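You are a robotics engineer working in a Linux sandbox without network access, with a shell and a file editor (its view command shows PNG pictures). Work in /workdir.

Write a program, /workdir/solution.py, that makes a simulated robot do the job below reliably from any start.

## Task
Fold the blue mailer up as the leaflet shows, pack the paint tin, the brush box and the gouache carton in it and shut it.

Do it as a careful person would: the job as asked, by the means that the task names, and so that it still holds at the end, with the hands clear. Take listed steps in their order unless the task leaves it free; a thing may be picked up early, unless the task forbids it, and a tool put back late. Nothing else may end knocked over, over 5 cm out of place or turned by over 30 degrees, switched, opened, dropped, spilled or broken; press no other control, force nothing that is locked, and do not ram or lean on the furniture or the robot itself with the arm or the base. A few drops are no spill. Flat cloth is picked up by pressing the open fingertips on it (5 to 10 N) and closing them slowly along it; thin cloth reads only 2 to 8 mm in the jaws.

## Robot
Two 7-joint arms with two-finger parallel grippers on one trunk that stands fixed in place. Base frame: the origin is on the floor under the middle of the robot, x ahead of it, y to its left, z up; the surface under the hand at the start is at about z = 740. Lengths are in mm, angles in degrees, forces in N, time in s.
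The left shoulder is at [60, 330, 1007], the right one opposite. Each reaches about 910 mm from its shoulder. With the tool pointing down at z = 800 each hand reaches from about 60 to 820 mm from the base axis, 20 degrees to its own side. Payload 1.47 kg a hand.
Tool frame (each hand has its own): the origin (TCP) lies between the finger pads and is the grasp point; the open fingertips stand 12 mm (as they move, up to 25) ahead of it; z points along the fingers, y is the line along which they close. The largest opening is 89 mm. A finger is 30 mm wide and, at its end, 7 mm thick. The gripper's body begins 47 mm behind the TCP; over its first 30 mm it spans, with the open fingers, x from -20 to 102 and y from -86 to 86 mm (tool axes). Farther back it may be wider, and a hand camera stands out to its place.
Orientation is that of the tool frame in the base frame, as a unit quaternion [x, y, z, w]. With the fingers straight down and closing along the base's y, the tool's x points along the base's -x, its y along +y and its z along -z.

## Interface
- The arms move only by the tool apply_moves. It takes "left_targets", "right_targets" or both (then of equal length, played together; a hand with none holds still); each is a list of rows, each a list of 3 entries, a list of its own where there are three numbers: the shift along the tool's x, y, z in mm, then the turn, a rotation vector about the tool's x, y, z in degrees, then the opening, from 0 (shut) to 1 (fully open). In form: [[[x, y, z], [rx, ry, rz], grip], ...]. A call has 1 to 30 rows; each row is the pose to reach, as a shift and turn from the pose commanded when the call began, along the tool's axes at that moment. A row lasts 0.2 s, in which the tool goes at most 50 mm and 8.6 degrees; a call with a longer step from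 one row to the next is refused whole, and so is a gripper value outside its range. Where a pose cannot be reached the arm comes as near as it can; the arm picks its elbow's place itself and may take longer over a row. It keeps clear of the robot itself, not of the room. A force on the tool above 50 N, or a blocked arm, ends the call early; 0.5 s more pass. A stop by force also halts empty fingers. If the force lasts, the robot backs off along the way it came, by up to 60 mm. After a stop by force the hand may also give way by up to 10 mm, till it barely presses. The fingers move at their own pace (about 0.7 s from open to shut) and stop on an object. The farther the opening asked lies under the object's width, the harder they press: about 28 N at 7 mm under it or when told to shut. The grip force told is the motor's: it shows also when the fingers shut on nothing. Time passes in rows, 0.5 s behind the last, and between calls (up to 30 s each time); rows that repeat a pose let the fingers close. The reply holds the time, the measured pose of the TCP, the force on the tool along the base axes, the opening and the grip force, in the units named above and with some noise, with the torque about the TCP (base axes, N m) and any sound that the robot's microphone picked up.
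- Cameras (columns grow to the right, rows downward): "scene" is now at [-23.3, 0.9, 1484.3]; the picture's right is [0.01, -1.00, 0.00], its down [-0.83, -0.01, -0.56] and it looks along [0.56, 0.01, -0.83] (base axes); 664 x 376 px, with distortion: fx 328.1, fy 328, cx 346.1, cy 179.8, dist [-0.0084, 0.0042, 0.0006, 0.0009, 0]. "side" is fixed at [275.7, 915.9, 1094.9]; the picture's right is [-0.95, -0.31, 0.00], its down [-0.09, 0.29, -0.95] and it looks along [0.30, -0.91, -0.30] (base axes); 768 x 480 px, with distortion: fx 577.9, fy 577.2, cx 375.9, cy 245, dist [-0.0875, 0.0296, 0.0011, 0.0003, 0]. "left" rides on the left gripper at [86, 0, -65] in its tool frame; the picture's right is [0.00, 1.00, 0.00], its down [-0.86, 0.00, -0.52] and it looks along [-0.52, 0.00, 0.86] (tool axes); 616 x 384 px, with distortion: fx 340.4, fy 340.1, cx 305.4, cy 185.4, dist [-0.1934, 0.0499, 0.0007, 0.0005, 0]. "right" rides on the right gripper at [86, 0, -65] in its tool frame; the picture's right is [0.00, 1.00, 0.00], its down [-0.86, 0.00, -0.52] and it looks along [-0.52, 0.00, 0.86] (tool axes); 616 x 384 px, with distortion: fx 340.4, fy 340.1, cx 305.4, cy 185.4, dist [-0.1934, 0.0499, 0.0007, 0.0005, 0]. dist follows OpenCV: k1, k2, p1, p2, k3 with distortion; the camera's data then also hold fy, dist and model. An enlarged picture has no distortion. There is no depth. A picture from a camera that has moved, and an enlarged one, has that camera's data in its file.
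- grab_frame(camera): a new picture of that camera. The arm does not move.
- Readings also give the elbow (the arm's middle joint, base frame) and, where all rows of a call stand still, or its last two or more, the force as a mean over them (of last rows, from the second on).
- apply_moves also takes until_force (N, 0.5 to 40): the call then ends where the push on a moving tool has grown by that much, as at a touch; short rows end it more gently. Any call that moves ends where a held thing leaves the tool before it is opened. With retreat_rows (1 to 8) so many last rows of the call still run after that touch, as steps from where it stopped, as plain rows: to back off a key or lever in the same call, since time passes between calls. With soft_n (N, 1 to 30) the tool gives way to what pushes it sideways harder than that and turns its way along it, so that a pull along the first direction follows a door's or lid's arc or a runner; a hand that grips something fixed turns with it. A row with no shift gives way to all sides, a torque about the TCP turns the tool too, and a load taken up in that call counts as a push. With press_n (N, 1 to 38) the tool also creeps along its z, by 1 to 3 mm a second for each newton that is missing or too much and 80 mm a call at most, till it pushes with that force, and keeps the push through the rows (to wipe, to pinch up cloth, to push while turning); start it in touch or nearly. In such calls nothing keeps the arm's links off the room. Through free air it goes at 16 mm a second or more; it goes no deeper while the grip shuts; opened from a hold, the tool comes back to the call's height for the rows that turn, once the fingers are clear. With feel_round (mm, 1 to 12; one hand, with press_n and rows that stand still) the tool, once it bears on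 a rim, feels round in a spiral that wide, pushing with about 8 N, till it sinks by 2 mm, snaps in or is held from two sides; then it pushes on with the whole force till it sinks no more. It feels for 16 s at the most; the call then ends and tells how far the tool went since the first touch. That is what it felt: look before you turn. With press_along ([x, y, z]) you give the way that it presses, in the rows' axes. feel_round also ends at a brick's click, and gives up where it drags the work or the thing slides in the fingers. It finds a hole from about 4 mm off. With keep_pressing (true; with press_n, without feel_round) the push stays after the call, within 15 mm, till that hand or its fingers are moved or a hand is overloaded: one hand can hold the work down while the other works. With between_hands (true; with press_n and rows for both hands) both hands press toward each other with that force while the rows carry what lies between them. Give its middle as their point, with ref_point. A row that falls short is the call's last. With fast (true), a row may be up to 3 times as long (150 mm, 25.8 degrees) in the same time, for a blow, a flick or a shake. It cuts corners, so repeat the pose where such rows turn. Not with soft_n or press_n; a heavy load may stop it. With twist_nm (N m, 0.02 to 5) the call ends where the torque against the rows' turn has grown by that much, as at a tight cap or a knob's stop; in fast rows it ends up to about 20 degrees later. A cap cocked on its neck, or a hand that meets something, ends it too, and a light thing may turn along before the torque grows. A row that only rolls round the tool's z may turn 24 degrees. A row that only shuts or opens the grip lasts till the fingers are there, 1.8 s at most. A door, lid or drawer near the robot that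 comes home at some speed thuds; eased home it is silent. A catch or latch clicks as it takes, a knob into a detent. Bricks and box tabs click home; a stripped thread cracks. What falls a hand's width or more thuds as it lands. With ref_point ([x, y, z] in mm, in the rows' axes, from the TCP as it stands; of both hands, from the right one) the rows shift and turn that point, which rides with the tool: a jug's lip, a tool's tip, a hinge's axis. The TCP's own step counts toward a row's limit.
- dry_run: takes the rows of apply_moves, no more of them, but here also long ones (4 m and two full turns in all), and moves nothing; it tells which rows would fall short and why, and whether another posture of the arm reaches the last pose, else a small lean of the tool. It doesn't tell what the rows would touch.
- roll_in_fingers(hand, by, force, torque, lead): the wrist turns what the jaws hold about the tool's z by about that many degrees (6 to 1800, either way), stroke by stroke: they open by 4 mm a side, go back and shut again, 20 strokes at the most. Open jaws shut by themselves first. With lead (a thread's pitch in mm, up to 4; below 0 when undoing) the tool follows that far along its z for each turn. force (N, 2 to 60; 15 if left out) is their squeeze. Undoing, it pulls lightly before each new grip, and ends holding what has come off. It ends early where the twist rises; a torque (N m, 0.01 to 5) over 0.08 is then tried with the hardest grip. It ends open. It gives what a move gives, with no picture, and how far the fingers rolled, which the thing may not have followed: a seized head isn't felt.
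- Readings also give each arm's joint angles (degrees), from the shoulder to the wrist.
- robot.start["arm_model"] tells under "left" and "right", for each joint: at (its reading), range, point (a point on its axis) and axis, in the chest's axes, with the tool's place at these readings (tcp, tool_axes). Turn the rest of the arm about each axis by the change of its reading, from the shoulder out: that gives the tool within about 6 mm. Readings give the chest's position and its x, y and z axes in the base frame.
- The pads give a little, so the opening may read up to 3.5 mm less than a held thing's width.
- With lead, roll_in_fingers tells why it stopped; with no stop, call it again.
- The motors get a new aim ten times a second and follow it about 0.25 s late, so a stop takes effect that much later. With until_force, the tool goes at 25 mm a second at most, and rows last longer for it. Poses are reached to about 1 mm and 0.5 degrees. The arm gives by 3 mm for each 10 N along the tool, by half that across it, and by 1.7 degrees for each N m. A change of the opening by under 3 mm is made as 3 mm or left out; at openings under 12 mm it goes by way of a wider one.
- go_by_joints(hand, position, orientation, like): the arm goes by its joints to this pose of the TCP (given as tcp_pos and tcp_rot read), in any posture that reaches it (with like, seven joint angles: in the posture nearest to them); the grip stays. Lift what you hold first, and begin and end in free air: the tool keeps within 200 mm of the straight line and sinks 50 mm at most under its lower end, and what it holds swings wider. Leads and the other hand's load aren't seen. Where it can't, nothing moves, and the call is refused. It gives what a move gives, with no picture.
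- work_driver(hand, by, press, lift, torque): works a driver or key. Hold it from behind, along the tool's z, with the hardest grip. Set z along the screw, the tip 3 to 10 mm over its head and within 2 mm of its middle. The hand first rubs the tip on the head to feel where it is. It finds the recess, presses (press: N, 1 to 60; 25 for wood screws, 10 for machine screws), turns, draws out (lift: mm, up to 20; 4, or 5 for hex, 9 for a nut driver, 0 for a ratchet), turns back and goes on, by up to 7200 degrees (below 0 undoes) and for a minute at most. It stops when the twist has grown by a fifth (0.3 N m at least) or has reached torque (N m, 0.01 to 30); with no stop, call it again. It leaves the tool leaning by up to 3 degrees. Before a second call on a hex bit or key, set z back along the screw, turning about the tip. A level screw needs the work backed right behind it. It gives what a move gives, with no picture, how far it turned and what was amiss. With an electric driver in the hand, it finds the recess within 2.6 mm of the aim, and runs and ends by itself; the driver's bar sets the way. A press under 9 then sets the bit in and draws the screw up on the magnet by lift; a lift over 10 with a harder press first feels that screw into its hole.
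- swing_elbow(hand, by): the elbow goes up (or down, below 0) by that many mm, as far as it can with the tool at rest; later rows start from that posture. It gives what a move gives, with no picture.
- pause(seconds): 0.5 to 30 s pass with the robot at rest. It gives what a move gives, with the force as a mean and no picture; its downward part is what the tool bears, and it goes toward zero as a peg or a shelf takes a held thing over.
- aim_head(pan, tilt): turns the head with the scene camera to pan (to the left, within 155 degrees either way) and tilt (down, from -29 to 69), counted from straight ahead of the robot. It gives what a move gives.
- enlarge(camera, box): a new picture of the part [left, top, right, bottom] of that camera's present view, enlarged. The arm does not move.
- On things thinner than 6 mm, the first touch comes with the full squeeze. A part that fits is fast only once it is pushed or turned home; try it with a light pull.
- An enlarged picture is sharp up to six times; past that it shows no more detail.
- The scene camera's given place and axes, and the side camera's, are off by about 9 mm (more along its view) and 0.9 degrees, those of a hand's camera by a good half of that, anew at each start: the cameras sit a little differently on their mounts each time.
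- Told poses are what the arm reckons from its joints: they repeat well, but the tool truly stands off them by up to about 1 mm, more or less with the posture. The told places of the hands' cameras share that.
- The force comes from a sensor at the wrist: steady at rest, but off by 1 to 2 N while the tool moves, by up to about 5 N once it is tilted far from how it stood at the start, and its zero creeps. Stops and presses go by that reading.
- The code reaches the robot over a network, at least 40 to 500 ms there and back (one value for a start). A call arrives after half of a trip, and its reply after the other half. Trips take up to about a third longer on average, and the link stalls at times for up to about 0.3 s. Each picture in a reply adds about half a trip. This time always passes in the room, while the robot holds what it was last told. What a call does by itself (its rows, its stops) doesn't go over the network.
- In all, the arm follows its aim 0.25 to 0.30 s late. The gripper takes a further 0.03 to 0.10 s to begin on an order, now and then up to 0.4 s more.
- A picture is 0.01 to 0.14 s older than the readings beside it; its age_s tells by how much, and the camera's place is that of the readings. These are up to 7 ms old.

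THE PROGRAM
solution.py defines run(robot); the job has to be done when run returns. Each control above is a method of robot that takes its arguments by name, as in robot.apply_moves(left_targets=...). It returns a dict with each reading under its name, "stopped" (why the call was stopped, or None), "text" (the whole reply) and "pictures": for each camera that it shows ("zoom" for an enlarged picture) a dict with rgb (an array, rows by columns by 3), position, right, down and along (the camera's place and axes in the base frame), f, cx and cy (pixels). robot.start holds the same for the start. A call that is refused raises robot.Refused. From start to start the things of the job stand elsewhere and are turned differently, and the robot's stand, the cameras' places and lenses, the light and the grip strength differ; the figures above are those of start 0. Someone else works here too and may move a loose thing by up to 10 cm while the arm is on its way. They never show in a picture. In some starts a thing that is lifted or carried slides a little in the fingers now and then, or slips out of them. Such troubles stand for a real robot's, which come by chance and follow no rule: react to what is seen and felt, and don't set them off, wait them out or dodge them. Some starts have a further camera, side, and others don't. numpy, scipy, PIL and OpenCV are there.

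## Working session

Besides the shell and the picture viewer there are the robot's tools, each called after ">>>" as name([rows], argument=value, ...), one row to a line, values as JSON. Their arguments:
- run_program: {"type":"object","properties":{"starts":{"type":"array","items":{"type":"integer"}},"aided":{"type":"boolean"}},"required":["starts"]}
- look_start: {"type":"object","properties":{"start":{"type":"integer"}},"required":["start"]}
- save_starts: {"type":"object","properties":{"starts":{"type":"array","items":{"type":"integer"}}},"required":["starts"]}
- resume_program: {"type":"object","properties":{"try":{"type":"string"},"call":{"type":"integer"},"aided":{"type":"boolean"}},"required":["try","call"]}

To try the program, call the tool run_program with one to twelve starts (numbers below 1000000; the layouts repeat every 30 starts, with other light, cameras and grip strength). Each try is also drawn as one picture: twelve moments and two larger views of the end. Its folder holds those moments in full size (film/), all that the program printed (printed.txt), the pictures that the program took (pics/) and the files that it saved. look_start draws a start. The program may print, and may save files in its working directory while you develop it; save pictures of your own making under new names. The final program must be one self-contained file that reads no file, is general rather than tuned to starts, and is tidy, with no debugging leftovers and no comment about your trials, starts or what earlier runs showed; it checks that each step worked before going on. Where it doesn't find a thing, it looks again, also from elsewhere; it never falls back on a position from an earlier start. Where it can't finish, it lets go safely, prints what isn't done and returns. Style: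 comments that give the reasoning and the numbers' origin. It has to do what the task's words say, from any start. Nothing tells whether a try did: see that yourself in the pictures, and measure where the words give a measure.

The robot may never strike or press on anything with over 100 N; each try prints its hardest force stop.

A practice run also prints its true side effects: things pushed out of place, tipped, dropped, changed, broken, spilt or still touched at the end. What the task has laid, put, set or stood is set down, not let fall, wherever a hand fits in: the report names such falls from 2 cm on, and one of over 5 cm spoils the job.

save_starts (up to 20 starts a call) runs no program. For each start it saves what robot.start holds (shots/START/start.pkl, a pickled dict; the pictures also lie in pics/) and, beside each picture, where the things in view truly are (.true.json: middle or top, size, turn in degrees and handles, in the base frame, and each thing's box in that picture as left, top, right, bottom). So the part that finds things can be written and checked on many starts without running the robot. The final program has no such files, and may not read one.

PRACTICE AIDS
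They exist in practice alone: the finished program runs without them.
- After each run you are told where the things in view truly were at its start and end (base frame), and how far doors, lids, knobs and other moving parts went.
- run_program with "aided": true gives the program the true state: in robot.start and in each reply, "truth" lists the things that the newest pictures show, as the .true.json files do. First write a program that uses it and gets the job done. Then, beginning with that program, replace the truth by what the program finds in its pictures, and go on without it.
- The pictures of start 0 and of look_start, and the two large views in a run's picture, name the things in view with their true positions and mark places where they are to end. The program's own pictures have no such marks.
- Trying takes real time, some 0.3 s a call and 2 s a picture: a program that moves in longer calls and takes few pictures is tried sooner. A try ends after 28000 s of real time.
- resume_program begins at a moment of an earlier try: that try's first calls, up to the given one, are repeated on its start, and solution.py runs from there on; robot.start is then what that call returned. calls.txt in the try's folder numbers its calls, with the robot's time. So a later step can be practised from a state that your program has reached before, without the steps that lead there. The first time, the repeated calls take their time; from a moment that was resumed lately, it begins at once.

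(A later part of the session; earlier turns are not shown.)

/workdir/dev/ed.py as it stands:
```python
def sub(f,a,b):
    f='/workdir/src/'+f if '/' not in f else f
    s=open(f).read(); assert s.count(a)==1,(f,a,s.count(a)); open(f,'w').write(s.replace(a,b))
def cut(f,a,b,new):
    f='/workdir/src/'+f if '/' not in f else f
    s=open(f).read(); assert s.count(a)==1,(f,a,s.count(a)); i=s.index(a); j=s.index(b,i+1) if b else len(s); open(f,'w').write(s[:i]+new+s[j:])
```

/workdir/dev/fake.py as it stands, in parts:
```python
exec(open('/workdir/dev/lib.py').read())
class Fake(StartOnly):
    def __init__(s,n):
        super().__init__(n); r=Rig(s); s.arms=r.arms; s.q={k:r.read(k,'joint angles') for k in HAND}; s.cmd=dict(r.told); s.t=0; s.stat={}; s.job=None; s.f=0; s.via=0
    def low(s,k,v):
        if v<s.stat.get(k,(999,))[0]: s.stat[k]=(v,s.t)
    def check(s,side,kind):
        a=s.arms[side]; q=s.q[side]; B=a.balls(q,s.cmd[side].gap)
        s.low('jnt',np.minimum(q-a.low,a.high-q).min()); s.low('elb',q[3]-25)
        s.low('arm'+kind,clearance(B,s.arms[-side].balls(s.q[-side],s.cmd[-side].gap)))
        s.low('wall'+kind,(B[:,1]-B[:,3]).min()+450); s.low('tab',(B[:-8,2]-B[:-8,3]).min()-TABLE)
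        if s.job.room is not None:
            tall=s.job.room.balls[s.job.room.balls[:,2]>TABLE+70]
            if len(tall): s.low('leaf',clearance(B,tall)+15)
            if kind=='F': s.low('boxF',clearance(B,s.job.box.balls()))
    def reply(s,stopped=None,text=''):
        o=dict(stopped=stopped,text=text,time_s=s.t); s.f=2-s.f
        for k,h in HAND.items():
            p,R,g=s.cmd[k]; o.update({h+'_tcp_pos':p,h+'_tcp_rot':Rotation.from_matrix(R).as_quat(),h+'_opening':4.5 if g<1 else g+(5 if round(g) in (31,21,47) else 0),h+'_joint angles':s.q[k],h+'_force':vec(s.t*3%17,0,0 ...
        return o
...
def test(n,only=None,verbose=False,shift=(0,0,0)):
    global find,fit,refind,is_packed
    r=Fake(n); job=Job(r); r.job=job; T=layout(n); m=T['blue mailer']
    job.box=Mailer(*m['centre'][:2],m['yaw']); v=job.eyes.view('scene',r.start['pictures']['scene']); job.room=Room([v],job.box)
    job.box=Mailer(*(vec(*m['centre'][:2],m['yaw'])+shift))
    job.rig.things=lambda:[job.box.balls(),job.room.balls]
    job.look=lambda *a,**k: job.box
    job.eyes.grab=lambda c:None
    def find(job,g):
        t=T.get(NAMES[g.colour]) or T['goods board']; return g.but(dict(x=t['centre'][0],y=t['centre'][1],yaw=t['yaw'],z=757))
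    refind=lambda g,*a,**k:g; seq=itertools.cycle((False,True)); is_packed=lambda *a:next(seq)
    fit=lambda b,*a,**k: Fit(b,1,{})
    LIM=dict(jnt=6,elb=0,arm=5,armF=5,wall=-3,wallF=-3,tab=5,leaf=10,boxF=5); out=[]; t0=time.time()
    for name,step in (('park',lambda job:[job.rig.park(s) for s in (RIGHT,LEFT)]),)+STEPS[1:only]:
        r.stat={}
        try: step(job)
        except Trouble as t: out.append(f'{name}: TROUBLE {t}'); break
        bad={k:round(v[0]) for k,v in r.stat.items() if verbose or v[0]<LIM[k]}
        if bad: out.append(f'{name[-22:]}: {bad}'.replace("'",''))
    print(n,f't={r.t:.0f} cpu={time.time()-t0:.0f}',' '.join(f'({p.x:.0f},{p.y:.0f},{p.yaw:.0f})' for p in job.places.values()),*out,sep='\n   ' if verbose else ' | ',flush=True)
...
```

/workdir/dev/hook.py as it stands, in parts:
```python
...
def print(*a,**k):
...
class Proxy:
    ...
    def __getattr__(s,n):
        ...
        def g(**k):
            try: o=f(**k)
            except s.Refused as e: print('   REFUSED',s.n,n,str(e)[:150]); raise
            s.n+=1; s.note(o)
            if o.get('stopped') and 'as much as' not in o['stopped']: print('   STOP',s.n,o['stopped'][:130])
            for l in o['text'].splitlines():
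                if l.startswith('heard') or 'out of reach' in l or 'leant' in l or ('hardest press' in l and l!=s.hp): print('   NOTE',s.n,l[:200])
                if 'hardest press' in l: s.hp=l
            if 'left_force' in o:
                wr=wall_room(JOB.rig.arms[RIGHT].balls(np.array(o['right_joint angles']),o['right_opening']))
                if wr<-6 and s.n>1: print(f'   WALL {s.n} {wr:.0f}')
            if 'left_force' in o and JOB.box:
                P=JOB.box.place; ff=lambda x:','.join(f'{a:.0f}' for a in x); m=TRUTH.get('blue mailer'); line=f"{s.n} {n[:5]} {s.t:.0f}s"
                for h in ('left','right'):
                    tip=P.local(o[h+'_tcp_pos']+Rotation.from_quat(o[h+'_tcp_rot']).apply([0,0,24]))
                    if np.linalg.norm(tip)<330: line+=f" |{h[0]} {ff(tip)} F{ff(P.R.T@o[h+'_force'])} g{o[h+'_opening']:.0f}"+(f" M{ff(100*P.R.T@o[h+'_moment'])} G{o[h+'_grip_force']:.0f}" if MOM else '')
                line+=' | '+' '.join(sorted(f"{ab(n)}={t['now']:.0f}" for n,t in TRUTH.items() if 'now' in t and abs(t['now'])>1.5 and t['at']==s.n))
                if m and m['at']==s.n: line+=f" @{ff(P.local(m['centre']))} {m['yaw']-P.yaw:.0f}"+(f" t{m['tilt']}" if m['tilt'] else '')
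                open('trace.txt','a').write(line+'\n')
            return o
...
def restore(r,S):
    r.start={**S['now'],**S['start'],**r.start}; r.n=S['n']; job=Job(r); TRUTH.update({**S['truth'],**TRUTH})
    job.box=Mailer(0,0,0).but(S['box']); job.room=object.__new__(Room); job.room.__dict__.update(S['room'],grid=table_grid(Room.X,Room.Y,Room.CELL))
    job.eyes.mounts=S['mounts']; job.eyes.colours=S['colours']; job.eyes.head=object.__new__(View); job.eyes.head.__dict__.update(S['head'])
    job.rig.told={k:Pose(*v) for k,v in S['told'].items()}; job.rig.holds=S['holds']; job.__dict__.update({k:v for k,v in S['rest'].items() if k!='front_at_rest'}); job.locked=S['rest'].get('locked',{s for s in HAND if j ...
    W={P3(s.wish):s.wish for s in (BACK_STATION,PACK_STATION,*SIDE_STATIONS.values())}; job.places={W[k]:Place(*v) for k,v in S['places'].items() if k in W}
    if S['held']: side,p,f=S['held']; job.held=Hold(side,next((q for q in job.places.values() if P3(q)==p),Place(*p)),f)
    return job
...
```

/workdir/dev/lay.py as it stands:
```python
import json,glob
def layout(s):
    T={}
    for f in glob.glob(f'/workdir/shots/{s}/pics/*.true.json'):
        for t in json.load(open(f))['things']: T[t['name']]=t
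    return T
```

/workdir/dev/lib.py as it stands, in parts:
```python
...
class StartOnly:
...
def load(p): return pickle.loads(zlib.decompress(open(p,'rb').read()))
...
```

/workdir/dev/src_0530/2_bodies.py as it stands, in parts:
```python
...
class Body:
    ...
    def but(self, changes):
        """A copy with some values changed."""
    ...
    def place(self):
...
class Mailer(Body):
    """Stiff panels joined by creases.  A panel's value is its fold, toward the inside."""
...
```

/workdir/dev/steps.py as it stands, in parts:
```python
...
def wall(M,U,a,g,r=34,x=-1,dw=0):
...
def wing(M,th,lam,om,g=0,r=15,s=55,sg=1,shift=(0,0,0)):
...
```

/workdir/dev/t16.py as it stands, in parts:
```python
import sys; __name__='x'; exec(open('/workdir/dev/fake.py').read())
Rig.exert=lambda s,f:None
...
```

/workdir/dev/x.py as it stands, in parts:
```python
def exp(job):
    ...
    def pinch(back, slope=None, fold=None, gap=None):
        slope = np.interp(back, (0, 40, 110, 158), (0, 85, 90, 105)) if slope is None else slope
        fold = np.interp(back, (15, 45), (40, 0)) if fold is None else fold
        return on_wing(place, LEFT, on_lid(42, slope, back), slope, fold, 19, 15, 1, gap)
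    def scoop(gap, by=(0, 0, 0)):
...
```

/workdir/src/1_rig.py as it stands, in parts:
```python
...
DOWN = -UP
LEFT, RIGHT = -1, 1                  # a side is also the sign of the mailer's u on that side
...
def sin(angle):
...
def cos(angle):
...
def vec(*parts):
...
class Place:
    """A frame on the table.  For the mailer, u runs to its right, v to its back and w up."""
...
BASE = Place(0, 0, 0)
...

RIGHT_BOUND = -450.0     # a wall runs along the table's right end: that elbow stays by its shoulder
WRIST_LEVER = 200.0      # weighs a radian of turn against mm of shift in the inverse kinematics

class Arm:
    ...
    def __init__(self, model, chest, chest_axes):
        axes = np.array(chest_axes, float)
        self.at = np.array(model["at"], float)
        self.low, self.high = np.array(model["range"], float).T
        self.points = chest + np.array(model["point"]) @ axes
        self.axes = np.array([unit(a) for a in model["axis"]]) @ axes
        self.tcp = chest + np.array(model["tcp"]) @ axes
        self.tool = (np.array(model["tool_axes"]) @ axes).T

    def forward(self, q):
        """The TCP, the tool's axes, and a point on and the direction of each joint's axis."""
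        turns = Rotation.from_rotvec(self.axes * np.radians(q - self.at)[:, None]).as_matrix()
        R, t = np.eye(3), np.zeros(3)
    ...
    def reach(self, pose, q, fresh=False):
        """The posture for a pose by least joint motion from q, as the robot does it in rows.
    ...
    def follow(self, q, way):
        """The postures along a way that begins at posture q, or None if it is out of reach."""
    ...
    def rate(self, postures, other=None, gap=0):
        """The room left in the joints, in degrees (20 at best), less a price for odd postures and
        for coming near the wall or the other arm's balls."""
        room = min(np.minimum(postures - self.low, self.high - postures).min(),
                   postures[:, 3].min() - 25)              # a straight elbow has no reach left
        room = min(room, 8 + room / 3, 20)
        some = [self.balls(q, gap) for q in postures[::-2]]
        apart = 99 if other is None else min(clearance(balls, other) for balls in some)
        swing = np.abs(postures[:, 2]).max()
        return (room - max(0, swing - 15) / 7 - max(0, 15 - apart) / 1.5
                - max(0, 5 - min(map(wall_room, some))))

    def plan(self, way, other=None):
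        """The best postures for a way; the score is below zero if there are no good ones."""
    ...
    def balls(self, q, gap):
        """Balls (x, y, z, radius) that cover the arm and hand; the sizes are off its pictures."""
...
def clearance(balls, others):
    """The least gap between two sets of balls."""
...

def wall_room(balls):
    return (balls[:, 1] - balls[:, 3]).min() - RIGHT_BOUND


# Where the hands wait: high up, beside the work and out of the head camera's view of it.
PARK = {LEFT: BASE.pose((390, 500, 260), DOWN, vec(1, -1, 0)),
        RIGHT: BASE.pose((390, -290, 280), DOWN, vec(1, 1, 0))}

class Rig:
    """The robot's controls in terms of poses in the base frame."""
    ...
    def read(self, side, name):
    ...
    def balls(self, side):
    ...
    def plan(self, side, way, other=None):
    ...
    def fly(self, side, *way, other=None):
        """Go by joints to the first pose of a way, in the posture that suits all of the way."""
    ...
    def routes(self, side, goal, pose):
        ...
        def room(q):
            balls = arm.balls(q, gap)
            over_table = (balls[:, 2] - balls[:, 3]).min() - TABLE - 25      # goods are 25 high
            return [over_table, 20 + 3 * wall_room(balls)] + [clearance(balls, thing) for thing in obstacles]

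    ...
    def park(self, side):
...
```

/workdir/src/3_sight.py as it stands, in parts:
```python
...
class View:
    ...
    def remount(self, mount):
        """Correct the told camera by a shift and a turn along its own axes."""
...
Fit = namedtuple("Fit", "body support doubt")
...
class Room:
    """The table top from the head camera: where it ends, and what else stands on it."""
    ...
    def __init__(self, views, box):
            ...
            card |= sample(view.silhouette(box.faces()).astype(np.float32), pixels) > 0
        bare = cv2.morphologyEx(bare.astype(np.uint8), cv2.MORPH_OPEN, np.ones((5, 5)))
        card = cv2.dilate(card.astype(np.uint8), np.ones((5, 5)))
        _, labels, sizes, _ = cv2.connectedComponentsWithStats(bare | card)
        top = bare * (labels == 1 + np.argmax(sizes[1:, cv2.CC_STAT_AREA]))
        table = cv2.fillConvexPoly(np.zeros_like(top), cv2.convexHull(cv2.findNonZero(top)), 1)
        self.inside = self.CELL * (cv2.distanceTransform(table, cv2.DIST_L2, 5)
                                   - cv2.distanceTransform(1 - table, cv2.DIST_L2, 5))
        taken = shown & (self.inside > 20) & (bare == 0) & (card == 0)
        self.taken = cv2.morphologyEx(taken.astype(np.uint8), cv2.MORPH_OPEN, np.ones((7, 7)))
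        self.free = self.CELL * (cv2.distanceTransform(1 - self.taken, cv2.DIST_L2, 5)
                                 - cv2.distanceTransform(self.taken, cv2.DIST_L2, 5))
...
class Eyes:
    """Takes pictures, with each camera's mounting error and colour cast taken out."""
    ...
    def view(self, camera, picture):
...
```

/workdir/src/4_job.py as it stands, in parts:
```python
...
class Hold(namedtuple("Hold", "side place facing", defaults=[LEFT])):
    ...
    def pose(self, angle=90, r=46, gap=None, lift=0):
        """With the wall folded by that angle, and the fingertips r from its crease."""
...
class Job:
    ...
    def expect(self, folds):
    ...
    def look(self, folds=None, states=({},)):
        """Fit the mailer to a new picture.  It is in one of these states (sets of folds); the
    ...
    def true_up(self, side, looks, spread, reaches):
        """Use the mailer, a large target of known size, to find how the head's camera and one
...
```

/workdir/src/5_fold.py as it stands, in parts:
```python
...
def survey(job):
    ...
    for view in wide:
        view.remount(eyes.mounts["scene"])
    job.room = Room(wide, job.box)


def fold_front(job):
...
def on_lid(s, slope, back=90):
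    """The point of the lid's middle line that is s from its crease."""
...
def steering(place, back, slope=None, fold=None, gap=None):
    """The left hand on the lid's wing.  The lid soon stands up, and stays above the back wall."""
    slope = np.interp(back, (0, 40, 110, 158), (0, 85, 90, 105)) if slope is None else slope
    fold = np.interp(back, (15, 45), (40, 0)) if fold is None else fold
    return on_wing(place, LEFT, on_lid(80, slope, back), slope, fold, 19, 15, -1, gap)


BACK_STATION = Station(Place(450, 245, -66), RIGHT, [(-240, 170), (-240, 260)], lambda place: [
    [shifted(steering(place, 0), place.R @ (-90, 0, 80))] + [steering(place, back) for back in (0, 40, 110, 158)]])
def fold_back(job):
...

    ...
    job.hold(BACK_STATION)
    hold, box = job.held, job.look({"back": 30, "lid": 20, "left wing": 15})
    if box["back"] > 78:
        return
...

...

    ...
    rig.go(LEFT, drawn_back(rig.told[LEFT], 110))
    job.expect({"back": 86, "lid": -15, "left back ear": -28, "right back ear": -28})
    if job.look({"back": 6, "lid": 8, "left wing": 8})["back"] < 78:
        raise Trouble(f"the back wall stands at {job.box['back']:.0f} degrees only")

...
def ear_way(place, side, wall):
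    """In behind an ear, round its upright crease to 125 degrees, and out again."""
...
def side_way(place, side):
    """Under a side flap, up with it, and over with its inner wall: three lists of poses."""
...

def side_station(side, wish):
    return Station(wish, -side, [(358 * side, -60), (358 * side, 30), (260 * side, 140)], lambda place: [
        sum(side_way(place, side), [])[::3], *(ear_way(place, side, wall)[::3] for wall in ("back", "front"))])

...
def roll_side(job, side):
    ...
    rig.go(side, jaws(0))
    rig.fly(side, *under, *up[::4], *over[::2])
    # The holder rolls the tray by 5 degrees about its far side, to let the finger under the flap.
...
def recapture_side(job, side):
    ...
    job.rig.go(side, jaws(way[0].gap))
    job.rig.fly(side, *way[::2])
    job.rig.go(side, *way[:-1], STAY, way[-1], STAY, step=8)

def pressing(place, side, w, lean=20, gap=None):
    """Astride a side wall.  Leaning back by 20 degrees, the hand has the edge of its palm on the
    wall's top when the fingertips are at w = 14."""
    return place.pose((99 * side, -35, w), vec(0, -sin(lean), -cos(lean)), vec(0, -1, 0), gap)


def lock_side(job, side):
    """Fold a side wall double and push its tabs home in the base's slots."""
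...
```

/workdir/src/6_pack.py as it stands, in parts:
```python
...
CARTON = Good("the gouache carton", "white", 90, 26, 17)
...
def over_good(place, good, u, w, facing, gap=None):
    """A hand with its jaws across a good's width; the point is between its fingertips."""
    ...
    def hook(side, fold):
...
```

```bash
cd /workdir; export OMP_NUM_THREADS=1; python3 - <<'E'
exec(open('dev/ed.py').read())
sub('5_fold.py','''    """The left hand on the lid's wing.  The lid soon stands up, and stays above the back wall."""''','''    """The left hand on the lid's wing.  The lid soon stands up, and stays above the back wall.

    The grip is near the lid's crease: twice as far out, the torque would prise the jaws open.
    """''')
sub('5_fold.py','on_lid(80, slope, back), slope, fold, 19, 15, -1, gap)','on_lid(42, slope, back), slope, fold, 19, 15, 1, gap)')
sub('5_fold.py','[(-240, 170), (-240, 260)]','[(-240, 130), (-240, 260)]')
sub('5_fold.py','''    hold, box = job.held, job.look({"back": 30, "lid": 20, "left wing": 15})
''','''    flat, half, upright = ({"back": back, "lid": lid, "left back ear": ears, "right back ear": ears}
                           for back, lid, ears in ((0, 0, 0), (42, 28, 0), (86, -10, -20)))
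    hold, box = job.held, job.look({"back": 10, "lid": 10, "left wing": 15}, (flat, half, upright))
''')
sub('5_fold.py','''    job.expect({"back": 86, "lid": -15, "left back ear": -28, "right back ear": -28})
    if job.look({"back": 6, "lid": 8, "left wing": 8})["back"] < 78:''','''    if job.look({"back": 5, "lid": 6, "left wing": 8}, (half, upright))["back"] < 78:''')
f='/workdir/dev/fake.py'
sub(f,"    job.eyes.grab=lambda c:None\n","    job.eyes.grab=lambda c:type('V',(),dict(camera=c)); job.eyes.close_up=lambda *a:type('V',(),dict(camera='scene',hide=None))\n")
sub(f,"Fit(b,1,{})","Fit(b,1,dict(x=0,y=0))")
sub(f,"[job.rig.park(s) for s in (RIGHT,LEFT)]","[job.rig.park(s) for s in (RIGHT,LEFT)]+[job.true_up(LEFT, ((95, 15, 60), (10, 0, 0), (-85, -5, -60)),0,0)]")
sub(f,"    job.look=lambda *a,**k: job.box\n","""    def look(folds=None,states=({},)):
        job.box=job.box.but(states[-1] if len(states)==2 else states[0]); return job.box
    job.look=look
""")
sub(f,"h+'_force':vec(s.t*3%17,0,0)","h+'_force':vec(s.t*3%17,0,25)")
E
(python3 dev/fake.py $(seq 0 2 29) > /tmp/f0.txt 2>&1 &) ; timeout 560 python3 dev/fake.py $(seq 1 2 29) > /tmp/f1.txt 2>&1; sleep 5; cat /tmp/f0.txt /tmp/f1.txt | sort -n | cut -c1-330
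```

```text
0 | t=692 cpu=27 | (450,245,-66) (430,230,-112) (475,300,-112) (440,130,-90) | park: {wallF: -57} | ing the left side wall: {jnt: 6, arm: -2}
1 | t=696 cpu=24 | (450,245,-66) (430,230,-112) (475,300,-112) (440,130,-90) | park: {wallF: -50} | ing the left side wall: {jnt: 6, arm: -2}
2 | t=402 cpu=17 | (450,245,-66) (430,230,-112) (475,300,-112) (440,130,-90) | park: {wallF: -153} | ing the left side wall: {jnt: 6, arm: -2} | packing the paint tin: TROUBLE the right arm cannot reach there
3 | t=697 cpu=30 | (450,245,-66) (430,230,-112) (475,300,-112) (440,130,-90) | park: {wallF: -8} | ing the left side wall: {jnt: 6, arm: -2}
4 | t=700 cpu=36 | (450,245,-66) (430,230,-112) (475,300,-112) (440,130,-90) | park: {wallF: -12} | ding up the front wall: {arm: 4} | ing the left side wall: {jnt: 6, arm: -2}
5 | t=692 cpu=39 | (450,245,-66) (445,230,-112) (475,300,-112) (440,130,-90) | park: {wallF: -8} | ing the left side wall: {arm: -2}
6 | t=693 cpu=29 | (450,245,-66) (430,230,-112) (475,300,-112) (410,130,-90) | park: {wallF: -10} | ing the left side wall: {jnt: 6, arm: -2}
7 | t=697 cpu=36 | (450,245,-66) (430,230,-112) (475,300,-112) (440,130,-90) | park: {wallF: -10} | ing the left side wall: {jnt: 6, arm: -2}
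8 | t=694 cpu=26 | (450,245,-66) (430,230,-112) (475,300,-112) (440,130,-90) | ing the left side wall: {jnt: 6, arm: -2}
9 | t=703 cpu=33 | (450,245,-66) (430,230,-112) (475,300,-112) (440,130,-90) | park: {wallF: -8} | ing the left side wall: {jnt: 6, arm: -2}
10 | t=701 cpu=34 | (450,245,-66) (430,230,-112) (475,300,-112) (440,130,-90) | park: {wallF: -10} | ing the left side wall: {jnt: 5, arm: -2}
11 | t=694 cpu=25 | (450,245,-66) (430,230,-112) (475,300,-112) (440,130,-90) | park: {wallF: -12} | ing the left side wall: {jnt: 6, arm: -2}
12 | t=696 cpu=33 | (450,245,-66) (430,230,-112) (475,300,-112) (440,130,-90) | ding up the front wall: {arm: -1} | ing the left side wall: {jnt: 6, arm: -2}
13 | t=698 cpu=33 | (450,245,-66) (430,230,-105) (505,300,-112) (440,130,-90) | park: {wallF: -62} | ing the left side wall: {jnt: 0, arm: -2}
14 | t=698 cpu=24 | (450,245,-66) (430,260,-112) (445,330,-112) (440,130,-90) | ing the left side wall: {arm: -3} | ing the gouache carton: {wall: -13, wallF: -13}
15 | t=694 cpu=23 | (375,275,-66) (430,230,-112) (475,300,-112) (440,130,-90) | park: {wallF: -112} | ding up the front wall: {wallF: -4} | ing the left side wall: {jnt: 6, arm: -2} | ing the gouache carton: {wall: -17, wallF: -17}
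16 | t=697 cpu=25 | (450,245,-66) (430,230,-112) (475,300,-112) (440,130,-90) | park: {wallF: -105} | ing the left side wall: {jnt: 6, arm: -2} | ing the gouache carton: {wall: -4}
17 | t=699 cpu=31 | (390,275,-66) (430,230,-112) (475,300,-112) (440,130,-90) | ing the left side wall: {jnt: 6, arm: -2}
18 | t=708 cpu=22 | (450,245,-66) (430,230,-112) (475,300,-112) (440,130,-90) | park: {wallF: -56} | ing the left side wall: {jnt: 6, arm: -2}
19 | t=697 cpu=39 | (450,245,-66) (520,200,-105) (505,330,-112) (470,130,-90) | park: {wallF: -10} | ing the left side wall: {jnt: 3, arm: -2}
20 | t=691 cpu=25 | (450,245,-66) (430,230,-112) (475,300,-112) (440,130,-90) | park: {wallF: -153} | ing the left side wall: {jnt: 6, arm: -2}
21 | t=471 cpu=19 | (420,245,-66) (430,230,-112) (475,300,-112) (440,130,-90) | park: {wallF: -150} | ing the left side wall: {jnt: 6, arm: -2} | packing the gouache carton: TROUBLE the right arm cannot reach there
22 | t=696 cpu=34 | (450,245,-66) (445,230,-112) (475,300,-112) (440,130,-90) | ing the left side wall: {arm: -2}
23 | t=699 cpu=26 | (420,245,-66) (430,230,-112) (475,300,-112) (440,130,-90) | park: {wallF: -9} | ding up the front wall: {arm: -19, armF: -16} | ing the left side wall: {jnt: 6, arm: -2}
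24 | t=706 cpu=33 | (450,245,-66) (430,230,-112) (475,300,-112) (440,130,-90) | park: {wallF: -10} | ing the left side wall: {jnt: 6, arm: -2}
25 | t=692 cpu=28 | (450,245,-66) (430,230,-112) (475,300,-112) (440,130,-90) | park: {wallF: -11} | ing the left side wall: {jnt: 6, arm: -2}
26 | t=698 cpu=26 | (450,245,-66) (430,230,-112) (475,300,-112) (440,130,-90) | park: {wallF: -29} | ing the left side wall: {jnt: 6, arm: -2}
27 | t=693 cpu=37 | (450,245,-66) (430,230,-112) (475,300,-112) (440,130,-90) | ing the left side wall: {jnt: 6, arm: -2}
28 | t=696 cpu=32 | (450,245,-66) (430,230,-112) (475,300,-112) (440,130,-90) | park: {wallF: -31} | ing the left side wall: {jnt: 6, arm: -2}
29 | t=704 cpu=25 | (450,245,-66) (430,230,-112) (475,300,-112) (440,130,-90) | ing the left side wall: {jnt: 6, arm: -2}
```

```bash
cd /workdir; export OMP_NUM_THREADS=1; cat > /tmp/t.py <<'E'
exec(open('/workdir/dev/lib.py').read())
for n in (1,2,3,4):
    S=load(f'/workdir/runs/071_start{n}/state_1.pkl'); ins=S['room']['inside']>0
    print(n,[Room.Y[0]+5*int(np.argmax(ins[i])) for i in range(50,170,15)])
for n in range(30):
    r=StartOnly(n); rig=Rig(r); eyes=Eyes(rig); v=eyes.view('scene',r.start['pictures']['scene']); m=layout(n)['blue mailer']
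    room=Room([v],Mailer(*m['centre'][:2],m['yaw'])); ins=room.inside>0
    T=layout(n); print(n,Room.Y[0]+5*int(np.argmax(ins.any(axis=0))),[round(T[k]['centre'][1]) for k in ('paint tin','gouache carton') if k in T],end=' | ')
E
python3 /tmp/t.py
```

```text
1 [-535, -535, -535, -535, -535, -535, -535, -535]
2 [-635, -635, -640, -640, -640, -640, -635, -625]
3 [-465, -490, -490, -490, -490, -490, -490, -485]
4 [-470, -490, -495, -500, -505, -505, -510, -515]
0 -535 [-226, -304] | 1 -540 [-342, -198] | 2 -640 [-410, -313] | 3 -500 [-282, -168] | 4 -495 [-137, -282] | 5 -505 [-137, -279] | 6 -495 [-127, -204] | 7 -485 [-146, -289] | 8 -560 [-209, -322] | 9 -510 [-163, -289] | 10 -480 [-216, -120] | 11 -500 [-245, -166] | 12 -490 [-205, -175] | 13 -530 [-230, -109] | 14 -475 [-116, -144] | 15 -655 [-252, -383] | 16 -590 [-225, -369] | 17 -550 [-178, -208] | 18 -540 [-297, -153] | 19 -510 [-169, -206] | 20 -635 [-327, -333] | 21 -655 [-277, -417] | 22 -480 [-128, -216] | 23 -490 [-191, -244] | 24 -515 [-125, -268] | 25 -520 [-194, -142] | 26 -540 [-235, -233] | 27 -505 [-251, -109] | 28 -540 [-261, -125] | 29 -490 [-233, -90] | 
```

```bash
cd /workdir; export OMP_NUM_THREADS=1; cat > /tmp/t.py <<'E'
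exec(open('/workdir/dev/lib.py').read())
eye=[-535,-540,-640,-500,-490,-500,-495,-488,-555,-505,-475,-500,-485,-530,-472,-580,-588,-550,-537,-505,-622,-645,-472,-495,-512,-515,-537,-503,-535,-488]
for n in range(30):
    r=StartOnly(n); rig=Rig(r); eyes=Eyes(rig); v=eyes.view('scene',r.start['pictures']['scene']); m=layout(n)['blue mailer']
    room=Room([v],Mailer(*m['centre'][:2],m['yaw'])); ins=room.inside>0
    e=Room.Y[0]+5*np.argmax(ins[65:130],axis=1); print(n,round(np.percentile(e,75)-eye[n]),end=' | ')
r=StartOnly(14); rig=Rig(r); t=layout(14)['gouache carton']; print(t['centre'],t['yaw']); arm=rig.arms[RIGHT]
g=CARTON.but(dict(x=t['centre'][0],y=t['centre'][1],yaw=t['yaw'],z=757))
for yaw in (0,180):
  gg=g.but(dict(yaw=g['yaw']+yaw))
  for facing in (1,-1):
    way=[over_good(gg.place,g,0,w,facing) for w in (100,17,110)]+[over_good(Place(440,130,-90),g,0,w,facing) for w in (110,10)]
    out=[]
    for swing in (-75,-50,-25,0,25,50,75):
        q=arm.reach(way[0],vec(40,10,swing,100,0,70,0),fresh=True); P=None if q is None else arm.follow(q,way)
        out.append(None if P is None else (round(arm.rate(P)),round(min(wall_room(arm.balls(q,40)) for q in P)),round(np.minimum(P-arm.low,arm.high-P).min())))
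    print(yaw,facing,out)
print(arm.low,arm.high)
for p in ((390,-290),(400,-325),(400,-335),(420,-330)):
    P=arm.plan([BASE.pose((*p,280),DOWN,vec(1,1,0))]); print(p,P.score,P.postures,wall_room(arm.balls(P.postures[0],88)))
E
python3 /tmp/t.py
```

```text
0 0 | 1 0 | 2 10 | 3 0 | 4 -5 | 5 -5 | 6 0 | 7 3 | 8 -5 | 9 -5 | 10 0 | 11 0 | 12 -5 | 13 5 | 14 -3 | 15 -20 | 16 3 | 17 0 | 18 2 | 19 -5 | 20 17 | 21 30 | 22 -8 | 23 5 | 24 2 | 25 -5 | 26 -3 | 27 3 | 28 0 | 29 -2 | [307.0, -144.0, 757.0] -79.0
0 1 [None, (-80, -114, 21), (-23, -62, 20), (14, -17, 19), (10, 30, 18), (-2, 58, 21), None]
0 -1 [None, (-80, -114, 21), (-23, -62, 20), (14, -17, 19), (11, 30, 20), (-2, 58, 21), None]
180 1 [None, (-150, -114, -16), (-126, -62, -55), (-64, -17, -42), (-34, 30, -31), (-27, 41, -20), None]
180 -1 [None, (-144, -114, -10), (-56, -62, 20), (-8, -17, 19), (12, 30, 20), (8, 41, 21), None]
[-175. -116. -175.   -3. -175.  -95. -175.] [175. 118. 175. 181. 175. 178. 175.]
(390, -290) 20.0 [[  6.9 -28.8   0.  131.2   0.   77.5 -38.1]] 6.773564636402057
(400, -325) 20.0 [[  0.9 -27.2   0.  130.1   0.   77.1 -44.1]] 16.64068313361446
(400, -335) 20.0 [[ -0.8 -27.2   0.  130.1   0.   77.1 -45.8]] 19.21249201558004
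(420, -330) 20.0 [[  0.  -23.2   0.  127.    0.   76.2 -45. ]] 17.93234692539886
```

```bash
cd /workdir; export OMP_NUM_THREADS=1; python3 - <<'E'
exec(open('dev/ed.py').read())
sub('1_rig.py','RIGHT_BOUND = -450.0     # a wall runs along the table\'s right end: that elbow stays by its shoulder\n','')
sub('1_rig.py','''        self.tool = (np.array(model["tool_axes"]) @ axes).T
''','''        self.tool = (np.array(model["tool_axes"]) @ axes).T
        # A wall runs along the table's right end.  Till that is seen, the arm's y stays above
        # this bound, which is about where its own shoulder ends.
        self.bound = -445.0
''')
cut('1_rig.py','def wall_room(balls):','# Where the hands wait','')
sub('1_rig.py','some = [self.balls(q, gap) for q in postures[::-2]]','bodies = [self.balls(q, gap) for q in postures]')
sub('1_rig.py','for balls in some)','for balls in bodies[::-2])')
sub('1_rig.py','''                - max(0, 5 - min(map(wall_room, some))))
''','''                - max(0, 5 - min(map(self.wall_room, bodies))))

    def wall_room(self, balls):
        return (balls[:, 1] - balls[:, 3]).min() - self.bound
''')
sub('1_rig.py','3 * wall_room(balls)','3 * arm.wall_room(balls)')
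sub('1_rig.py','BASE.pose((390, -290, 280)','BASE.pose((400, -320, 280)')
sub('3_sight.py','''        taken = shown &''','''        # Shadows on the wall can pass for table, so the nearer estimates of its right end count.
        self.right_end = self.Y[0] + self.CELL * np.percentile(np.argmax(table[65:130], axis=1), 75)
        taken = shown &''')
sub('5_fold.py','''        view.remount(eyes.mounts["scene"])
    job.room = Room(wide, job.box)
''','''        view.remount(eyes.mounts["scene"])
    job.room = Room(wide, job.box)
    rig.arms[RIGHT].bound = min(rig.arms[RIGHT].bound, job.room.right_end + 45)
''')
cut('5_fold.py','def pressing(place, side, w','def lock_side','')
sub('5_fold.py','''def side_station(side, wish):''','''def pressing(place, side, w, lean=20, gap=None):
    """Astride a side wall.  Leaning back by 20 degrees, the hand has the edge of its palm on the
    wall's top when the fingertips are at w = 14."""
    return place.pose((99 * side, -35, w), vec(0, -sin(lean), -cos(lean)), vec(0, -1, 0), gap)


def side_station(side, wish):''')
sub('5_fold.py','''        sum(side_way(place, side), [])[::3], *(ear_way(place, side, wall)[::3] for wall in ("back", "front"))])''','''        sum(side_way(place, side), [])[::3] + [pressing(place, side, 10)],
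        *(ear_way(place, side, wall)[::3] for wall in ("back", "front"))])''')
sub('5_fold.py','rig.fly(side, *under, *up[::4], *over[::2])','rig.fly(side, *under, *up[::4], *over[::2], pressing(place, side, 10))')
sub('5_fold.py','job.rig.fly(side, *way[::2])','job.rig.fly(side, *way[::2], pressing(place, side, 10))')
f='/workdir/dev/hook.py'
sub(f,"wr=wall_room(","wr=JOB.rig.arms[RIGHT].wall_room(")
sub(f,"    job.eyes.mounts=S['mounts'];","    job.rig.arms[RIGHT].bound=min(-445,S['room'].get('right_end',Room.Y[0]+5*np.percentile(np.argmax(S['room']['inside'][65:130]>0,axis=1),75))+45)\n    job.eyes.mounts=S['mounts'];")
f='/workdir/dev/fake.py'
sub(f,"s.low('wall'+kind,(B[:,1]-B[:,3]).min()+450)","s.low('wall'+kind,(B[:,1]-B[:,3]).min()-min(s.job.rig.arms[RIGHT].bound,s.y0 if s.t<8 else 0))")
sub(f,"s.f=0; s.via=0","s.f=0; s.via=0; b=r.balls(RIGHT); s.y0=(b[:,1]-b[:,3]).min()")
sub(f,"    job.rig.things=lambda","    job.rig.arms[RIGHT].bound=min(-445,job.room.right_end+45)\n    job.rig.things=lambda")
sub(f,"        s.low('arm'+kind,clearance(B,s.arms[-side].balls(s.q[-side],s.cmd[-side].gap)))\n","""        O=s.arms[-side].balls(s.q[-side],s.cmd[-side].gap); D=np.linalg.norm(B[:,None,:3]-O[None,:,:3],axis=2)-B[:,None,3]-O[None,:,3]; s.low('arm'+kind,D.min())
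        if D.min()<3 and DBG: i,j=np.unravel_index(D.argmin(),D.shape); print('  near',kind,side,round(D.min()),i-len(B),j-len(O),B[i],O[j],q)
""")
sub(f,"class Fake(","DBG=len(sys.argv)==2\nclass Fake(")
E
python3 dev/fake.py 0 | cut -c1-170 | uniq | head -30;  python3 dev/fake.py 23 | cut -c1-170 | grep -v "jnt" | head -30
```

```text
  near  -1 2 -7 -10 [428.4 266.  880.   22. ] [379.7 269.7 876.5  25. ] [ 22.   -1.7 -21.3 143.7  -1.   37.9 159.5]
  near  -1 2 -7 -10 [428.7 267.  873.3  22. ] [379.7 269.7 876.5  25. ] [ 22.   -0.6 -21.4 143.9  -0.4  36.7 158.9]
  near  -1 1 -19 -15 [ 378.9  283.9 1035.7   52. ] [ 347.5  189.9 1034.6   46. ] [ 21.8   5.6 -21.  144.8   4.   30.  155.4]
  near  -1 -2 -7 -10 [417.5 292.5 867.   22. ] [379.7 269.7 876.5  25. ] [ 21.8  -2.9 -22.7 147.7  -1.9  35.  158.7]
0
   t=694 cpu=31
   (450,245,-66) (430,230,-112) (475,300,-112) (440,130,-90)
   park: {jnt: 22, elb: 67, armF: 221, wallF: 0, tab: 205, leaf: 160, boxF: 251}
   ding up the front wall: {jnt: 51, elb: 42, arm: 15, wall: 55, tab: 60, leaf: 174, armF: 50, wallF: 50, boxF: 54}
   lding up the back wall: {jnt: 27, elb: 51, armF: 118, wallF: 51, tab: 30, leaf: 235, boxF: 61, arm: 96, wall: 98}
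   lding in the left ears: {jnt: 44, elb: 40, armF: 100, wallF: 654, tab: 49, leaf: 260, boxF: 43, arm: 56, wall: 98}
   ding in the right ears: {jnt: 19, elb: 38, arm: 91, wall: 55, tab: 49, leaf: 142, armF: 93, wallF: 51, boxF: 35}
   ng the right side wall: {jnt: 22, elb: 44, arm: 21, wall: 55, tab: 40, leaf: 213, armF: 55, wallF: 55, boxF: 59}
   ing the left side wall: {jnt: 14, elb: 45, arm: -2, wall: 98, tab: 40, leaf: 265, armF: 64, wallF: 50, boxF: 20}
   opening the lid wide: {jnt: 51, elb: 70, arm: 42, wall: 98, tab: 109, leaf: 102, armF: 42, wallF: 50, boxF: 25}
   measuring the tray: {jnt: 46, elb: 50, armF: 149, wallF: 50, tab: 205, leaf: 198, boxF: 145}
   packing the paint tin: {jnt: 51, elb: 66, arm: 206, wall: 55, tab: 79, leaf: 211, armF: 206, wallF: 53, boxF: 66}
   packing the brush box: {jnt: 43, elb: 66, arm: 205, wall: 55, tab: 81, leaf: 244, armF: 205, wallF: 54, boxF: 69}
   ing the gouache carton: {jnt: 30, elb: 65, arm: 204, wall: 55, tab: 82, leaf: 249, armF: 204, wallF: 55, boxF: 72}
   folding the tuck flap: {jnt: 48, elb: 33, armF: 433, wallF: 55, tab: 101, leaf: 65, boxF: 64, arm: 398, wall: 84}
   olding the lids wings: {jnt: 14, elb: 43, armF: 67, wallF: 15, tab: 26, leaf: 119, boxF: 22, arm: 46, wall: 53}
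   shutting the lid: {jnt: 29, elb: 47, arm: 44, wall: 55, tab: 95, leaf: 249, armF: 113, wallF: 50, boxF: 65}
  near  1 -18 -16 -42 [ 105.2  249.9 1056.6   46. ] [  69.   331.7 1047.8   62. ] [ 92.9  32.7 -11.9  99.7 -23.3  53.1  20.6]
  near  1 -19 -16 -41 [ 102.9  250.6 1066.8   46. ] [  78.2  333.4 1088.6   62. ] [ 91.4  31.8  -9.4  99.6 -18.9  52.8  18.4]
  near  -1 -17 -41 -16 [  71.2  332.3 1089.9   62. ] [ 102.9  250.6 1066.8   46. ] [-11.1   8.   25.2 139.9  18.4  52.  -57.5]
  near  -1 -16 -42 -16 [  61.1  330.3 1048.8   62. ] [ 102.9  250.6 1066.8   46. ] [-11.8   1.8  25.5 138.5  19.7  59.4 -57.3]
  near F -1 -16 -42 -16 [  61.1  330.3 1048.8   62. ] [ 102.9  250.6 1066.8   46. ] [-11.8   1.8  25.5 138.5  19.7  59.4 -57.3]
  near F -1 -16 -42 -16 [  58.8  329.9 1048.8   62. ] [ 102.9  250.6 1066.8   46. ] [-10.1  -1.3  19.2 137.2  16.   61.1 -58. ]
  near F -1 -15 -42 -16 [  56.6  329.6 1048.7   62. ] [ 102.9  250.6 1066.8   46. ] [ -8.3  -4.4  12.9 135.9  12.3  62.9 -58.7]
  near F -1 -14 -42 -16 [  54.3  329.4 1048.5   62. ] [ 102.9  250.6 1066.8   46. ] [ -6.5  -7.6   6.5 134.6   8.5  64.7 -59.4]
  near F -1 -12 -42 -16 [  52.   329.4 1048.1   62. ] [ 102.9  250.6 1066.8   46. ] [ -4.8 -10.7   0.2 133.2   4.8  66.4 -60.2]
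  near F -1 -11 -42 -16 [  49.8  329.5 1047.6   62. ] [ 102.9  250.6 1066.8   46. ] [ -3.  -13.8  -6.1 131.9   1.1  68.2 -60.9]
  near F -1 -9 -42 -16 [  47.6  329.8 1047.    62. ] [ 102.9  250.6 1066.8   46. ] [ -1.2 -16.9 -12.4 130.6  -2.6  69.9 -61.6]
  near F -1 -8 -42 -16 [  45.4  330.2 1046.3   62. ] [ 102.9  250.6 1066.8   46. ] [  0.5 -20.  -18.7 129.3  -6.3  71.7 -62.3]
  near F -1 -6 -42 -16 [  43.3  330.7 1045.5   62. ] [ 102.9  250.6 1066.8   46. ] [  2.3 -23.2 -25.  128.  -10.   73.5 -63.1]
  near  -1 2 -7 -10 [428.4 266.  880.   22. ] [379.7 269.7 876.5  25. ] [ 22.1  -1.7 -21.3 143.6  -1.   37.9 159.5]
  near  -1 2 -7 -10 [428.4 266.  880.   22. ] [379.7 269.7 876.5  25. ] [ 22.1  -1.7 -21.3 143.6  -1.   37.9 159.5]
  near  -1 2 -7 -10 [428.7 267.  873.3  22. ] [379.7 269.7 876.5  25. ] [ 22.1  -0.6 -21.4 143.9  -0.4  36.7 159. ]
  near  -1 1 -19 -15 [ 378.8  284.  1035.8   52. ] [ 347.5  189.9 1034.6   46. ] [ 21.9   5.6 -21.  144.8   4.   30.  155.5]
  near  -1 1 -19 -15 [ 378.8  284.  1035.8   52. ] [ 347.5  189.9 1034.6   46. ] [ 21.9   5.6 -21.  144.8   4.   30.  155.5]
  near  -1 1 -19 -15 [ 378.8  284.  1035.8   52. ] [ 347.5  189.9 1034.6   46. ] [ 21.9   5.6 -21.  144.8   4.   30.  155.5]
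  near  -1 1 -19 -15 [ 378.8  284.  1035.8   52. ] [ 347.5  189.9 1034.6   46. ] [ 21.9   5.6 -21.  144.8   4.   30.  155.5]
  near  -1 -2 -7 -10 [417.5 292.5 867.   22. ] [379.7 269.7 876.5  25. ] [ 21.9  -2.8 -22.8 147.6  -1.9  35.  158.7]
23
   t=693 cpu=28
   (420,245,-66) (430,230,-112) (475,300,-112) (440,130,-90)
```

```bash
cd /workdir; dev/mk.sh dev "VERB=0; TRIES=2" runs/071_start1/state_5.pkl
```

```text
resume at call 121
```

>>> resume_program(try="071_start1", call=163, aided=true)

```text
start 1: the program ran to its end; ended at 655 s after 188 calls; force stops 0; side effects: none; picture: runs/075_start1/film.png
truly, at the start (base frame, mm): blue mailer middle [410.0, 220.0, 741.0], turned -149.0 degrees; paint tin middle [503.0, -342.0, 757.0], turned -174.0 degrees; blue mailer inside top [413.0, 217.0, 743.0], turned -149.0 degrees; brush box middle [495.0, -265.0, 757.0], turned -174.0 degrees; gouache carton middle [489.0, -198.0, 757.0], turned -174.0 degrees; goods board middle [496.0, -272.0, 744.0], turned -174.0 degrees; blue mailer back wall middle [460.0, 138.0, 741.0], turned to -0.0 degrees (shut 90.0, open 0.0); blue mailer lid middle [508.0, 57.0, 741.0], turned to 0.0 degrees (shut 90.0, open 0.0); blue mailer right back ear middle [350.0, 73.0, 741.0], turned to 0.0 degrees (shut 90.0, open 0.0); blue mailer right lid wing middle [408.0, -4.0, 741.0], turned to 0.0 degrees (shut 90.0, open 0.0); blue mailer left back ear middle [569.0, 204.0, 741.0], turned to 0.0 degrees (shut 90.0, open 0.0); blue mailer right outer wall middle [292.0, 149.0, 741.0], turned to -0.0 degrees (shut 90.0, open 0.0); blue mailer left lid wing middle [610.0, 117.0, 741.0], turned to 0.0 degrees (shut 90.0, open 0.0); blue mailer tuck flap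 middle [555.0, -21.0, 741.0], turned to -0.0 degrees (shut 90.0, open 0.0); blue mailer right wall top middle [260.0, 130.0, 741.0], turned to 0.0 degrees (shut 90.0, open 0.0); blue mailer left outer wall middle [529.0, 291.0, 741.0], turned to 0.0 degrees (shut 90.0, open 0.0)
truly, at the end (base frame, mm): blue mailer middle [432.0, 140.0, 741.0], turned -84.0 degrees; paint tin middle [431.0, 138.0, 751.0], turned -84.0 degrees; blue mailer inside top [436.0, 140.0, 743.0], turned -84.0 degrees; brush box middle [432.0, 140.0, 767.0], turned -84.0 degrees; gouache carton middle [432.0, 140.0, 783.0], turned -85.0 degrees; goods board middle [496.0, -272.0, 744.0], turned -174.0 degrees; blue mailer left lid wing middle [531.0, 268.0, 845.0], turned to -1.4 degrees (shut 90.0, open 0.0); blue mailer left wall top middle [422.0, 239.0, 810.0], turned to 90.4 degrees (shut 90.0, open 0.0); blue mailer left outer wall middle [422.0, 243.0, 776.0], turned to 89.6 degrees (shut 90.0, open 0.0); blue mailer left front ear middle [388.0, 236.0, 775.0], turned to 89.5 degrees (shut 90.0, open 0.0); blue mailer left inner wall middle [422.0, 236.0, 776.0], turned to 89.0 degrees (shut 90.0, open 0.0); blue mailer left back ear middle [456.0, 243.0, 775.0], turned to 89.5 degrees (shut 90.0, open 0.0); blue mailer tuck flap middle [582.0, 154.0, 910.0], turned to 70.1 degrees (shut 90.0, open 0.0); blue mailer lid middle [542.0, 150.0, 845.0], turned to -54.4 degrees (shut 90.0, open 0.0); blue mailer right wall top middle [441.0, 40.0, 811.0], turned to 84.5 degrees (shut 90.0, open 0.0); blue mailer right lid wing middle [553.0, 33.0, 846.0], turned to 0.0 degrees (shut 90.0, open 0.0)
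truly, parts that move: blue mailer back wall turns from 90 (shut) to 0 (open) degrees: -0 at the start, -0 to 90.6 on the way, 89.9 at the end; blue mailer lid turns from 90 (shut) to 0 (open) degrees: 0 at the start, -92.6 to 0 on the way, -54.4 at the end; blue mailer right back ear turns from 90 (shut) to 0 (open) degrees: 0 at the start, 0 to 90.2 on the way, 89.6 at the end; blue mailer right lid wing turns from 90 (shut) to 0 (open) degrees: 0 at the start, 0 to 0.1 on the way, 0 at the end; blue mailer left back ear turns from 90 (shut) to 0 (open) degrees: 0 at the start, 0 to 89.6 on the way, 89.5 at the end; blue mailer right outer wall turns from 90 (shut) to 0 (open) degrees: -0 at the start, -0 to 90.4 on the way, 89.6 at the end; blue mailer left lid wing turns from 90 (shut) to 0 (open) degrees: 0 at the start, -1.4 to 0 on the way, -1.4 at the end; blue mailer tuck flap turns from 90 (shut) to 0 (open) degrees: -0 at the start, -1.4 to 119.9 on the way, 70.1 at the end
   at call 157 BW=88 FW=89 LBE=81 LFE=79 RBE=90 RFE=90 RIW=95 ROW=90 RWT=85 lid=-16
Trouble in locking the left side wall: the mailer is 8 mm and 0 degrees off its place.
   at call 300 BW=90 FW=90 LBE=90 LFE=90 LIW=89 LOW=90 LWT=90 RBE=90 RFE=90 RIW=95 ROW=90 RWT=84 TF=70 lid=-56
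Trouble in folding the tuck flap: the tuck flap stands at 31 degrees only.
   at call 306 BW=90 FW=90 LBE=90 LFE=90 LIW=89 LOW=90 LWT=90 RBE=90 RFE=90 RIW=95 ROW=90 RWT=84 TF=70 lid=-54
Trouble in folding the tuck flap: the right hand did not get the tuck flap (it reads 0.0 mm).
Not done: folding the tuck flap, folding the lid's wings, shutting the lid.
BW=90 FW=90 LBE=90 LFE=90 LIW=89 LOW=90 LWT=90 RBE=90 RFE=90 RIW=95 ROW=90 RWT=84 TF=70 lid=-54
```

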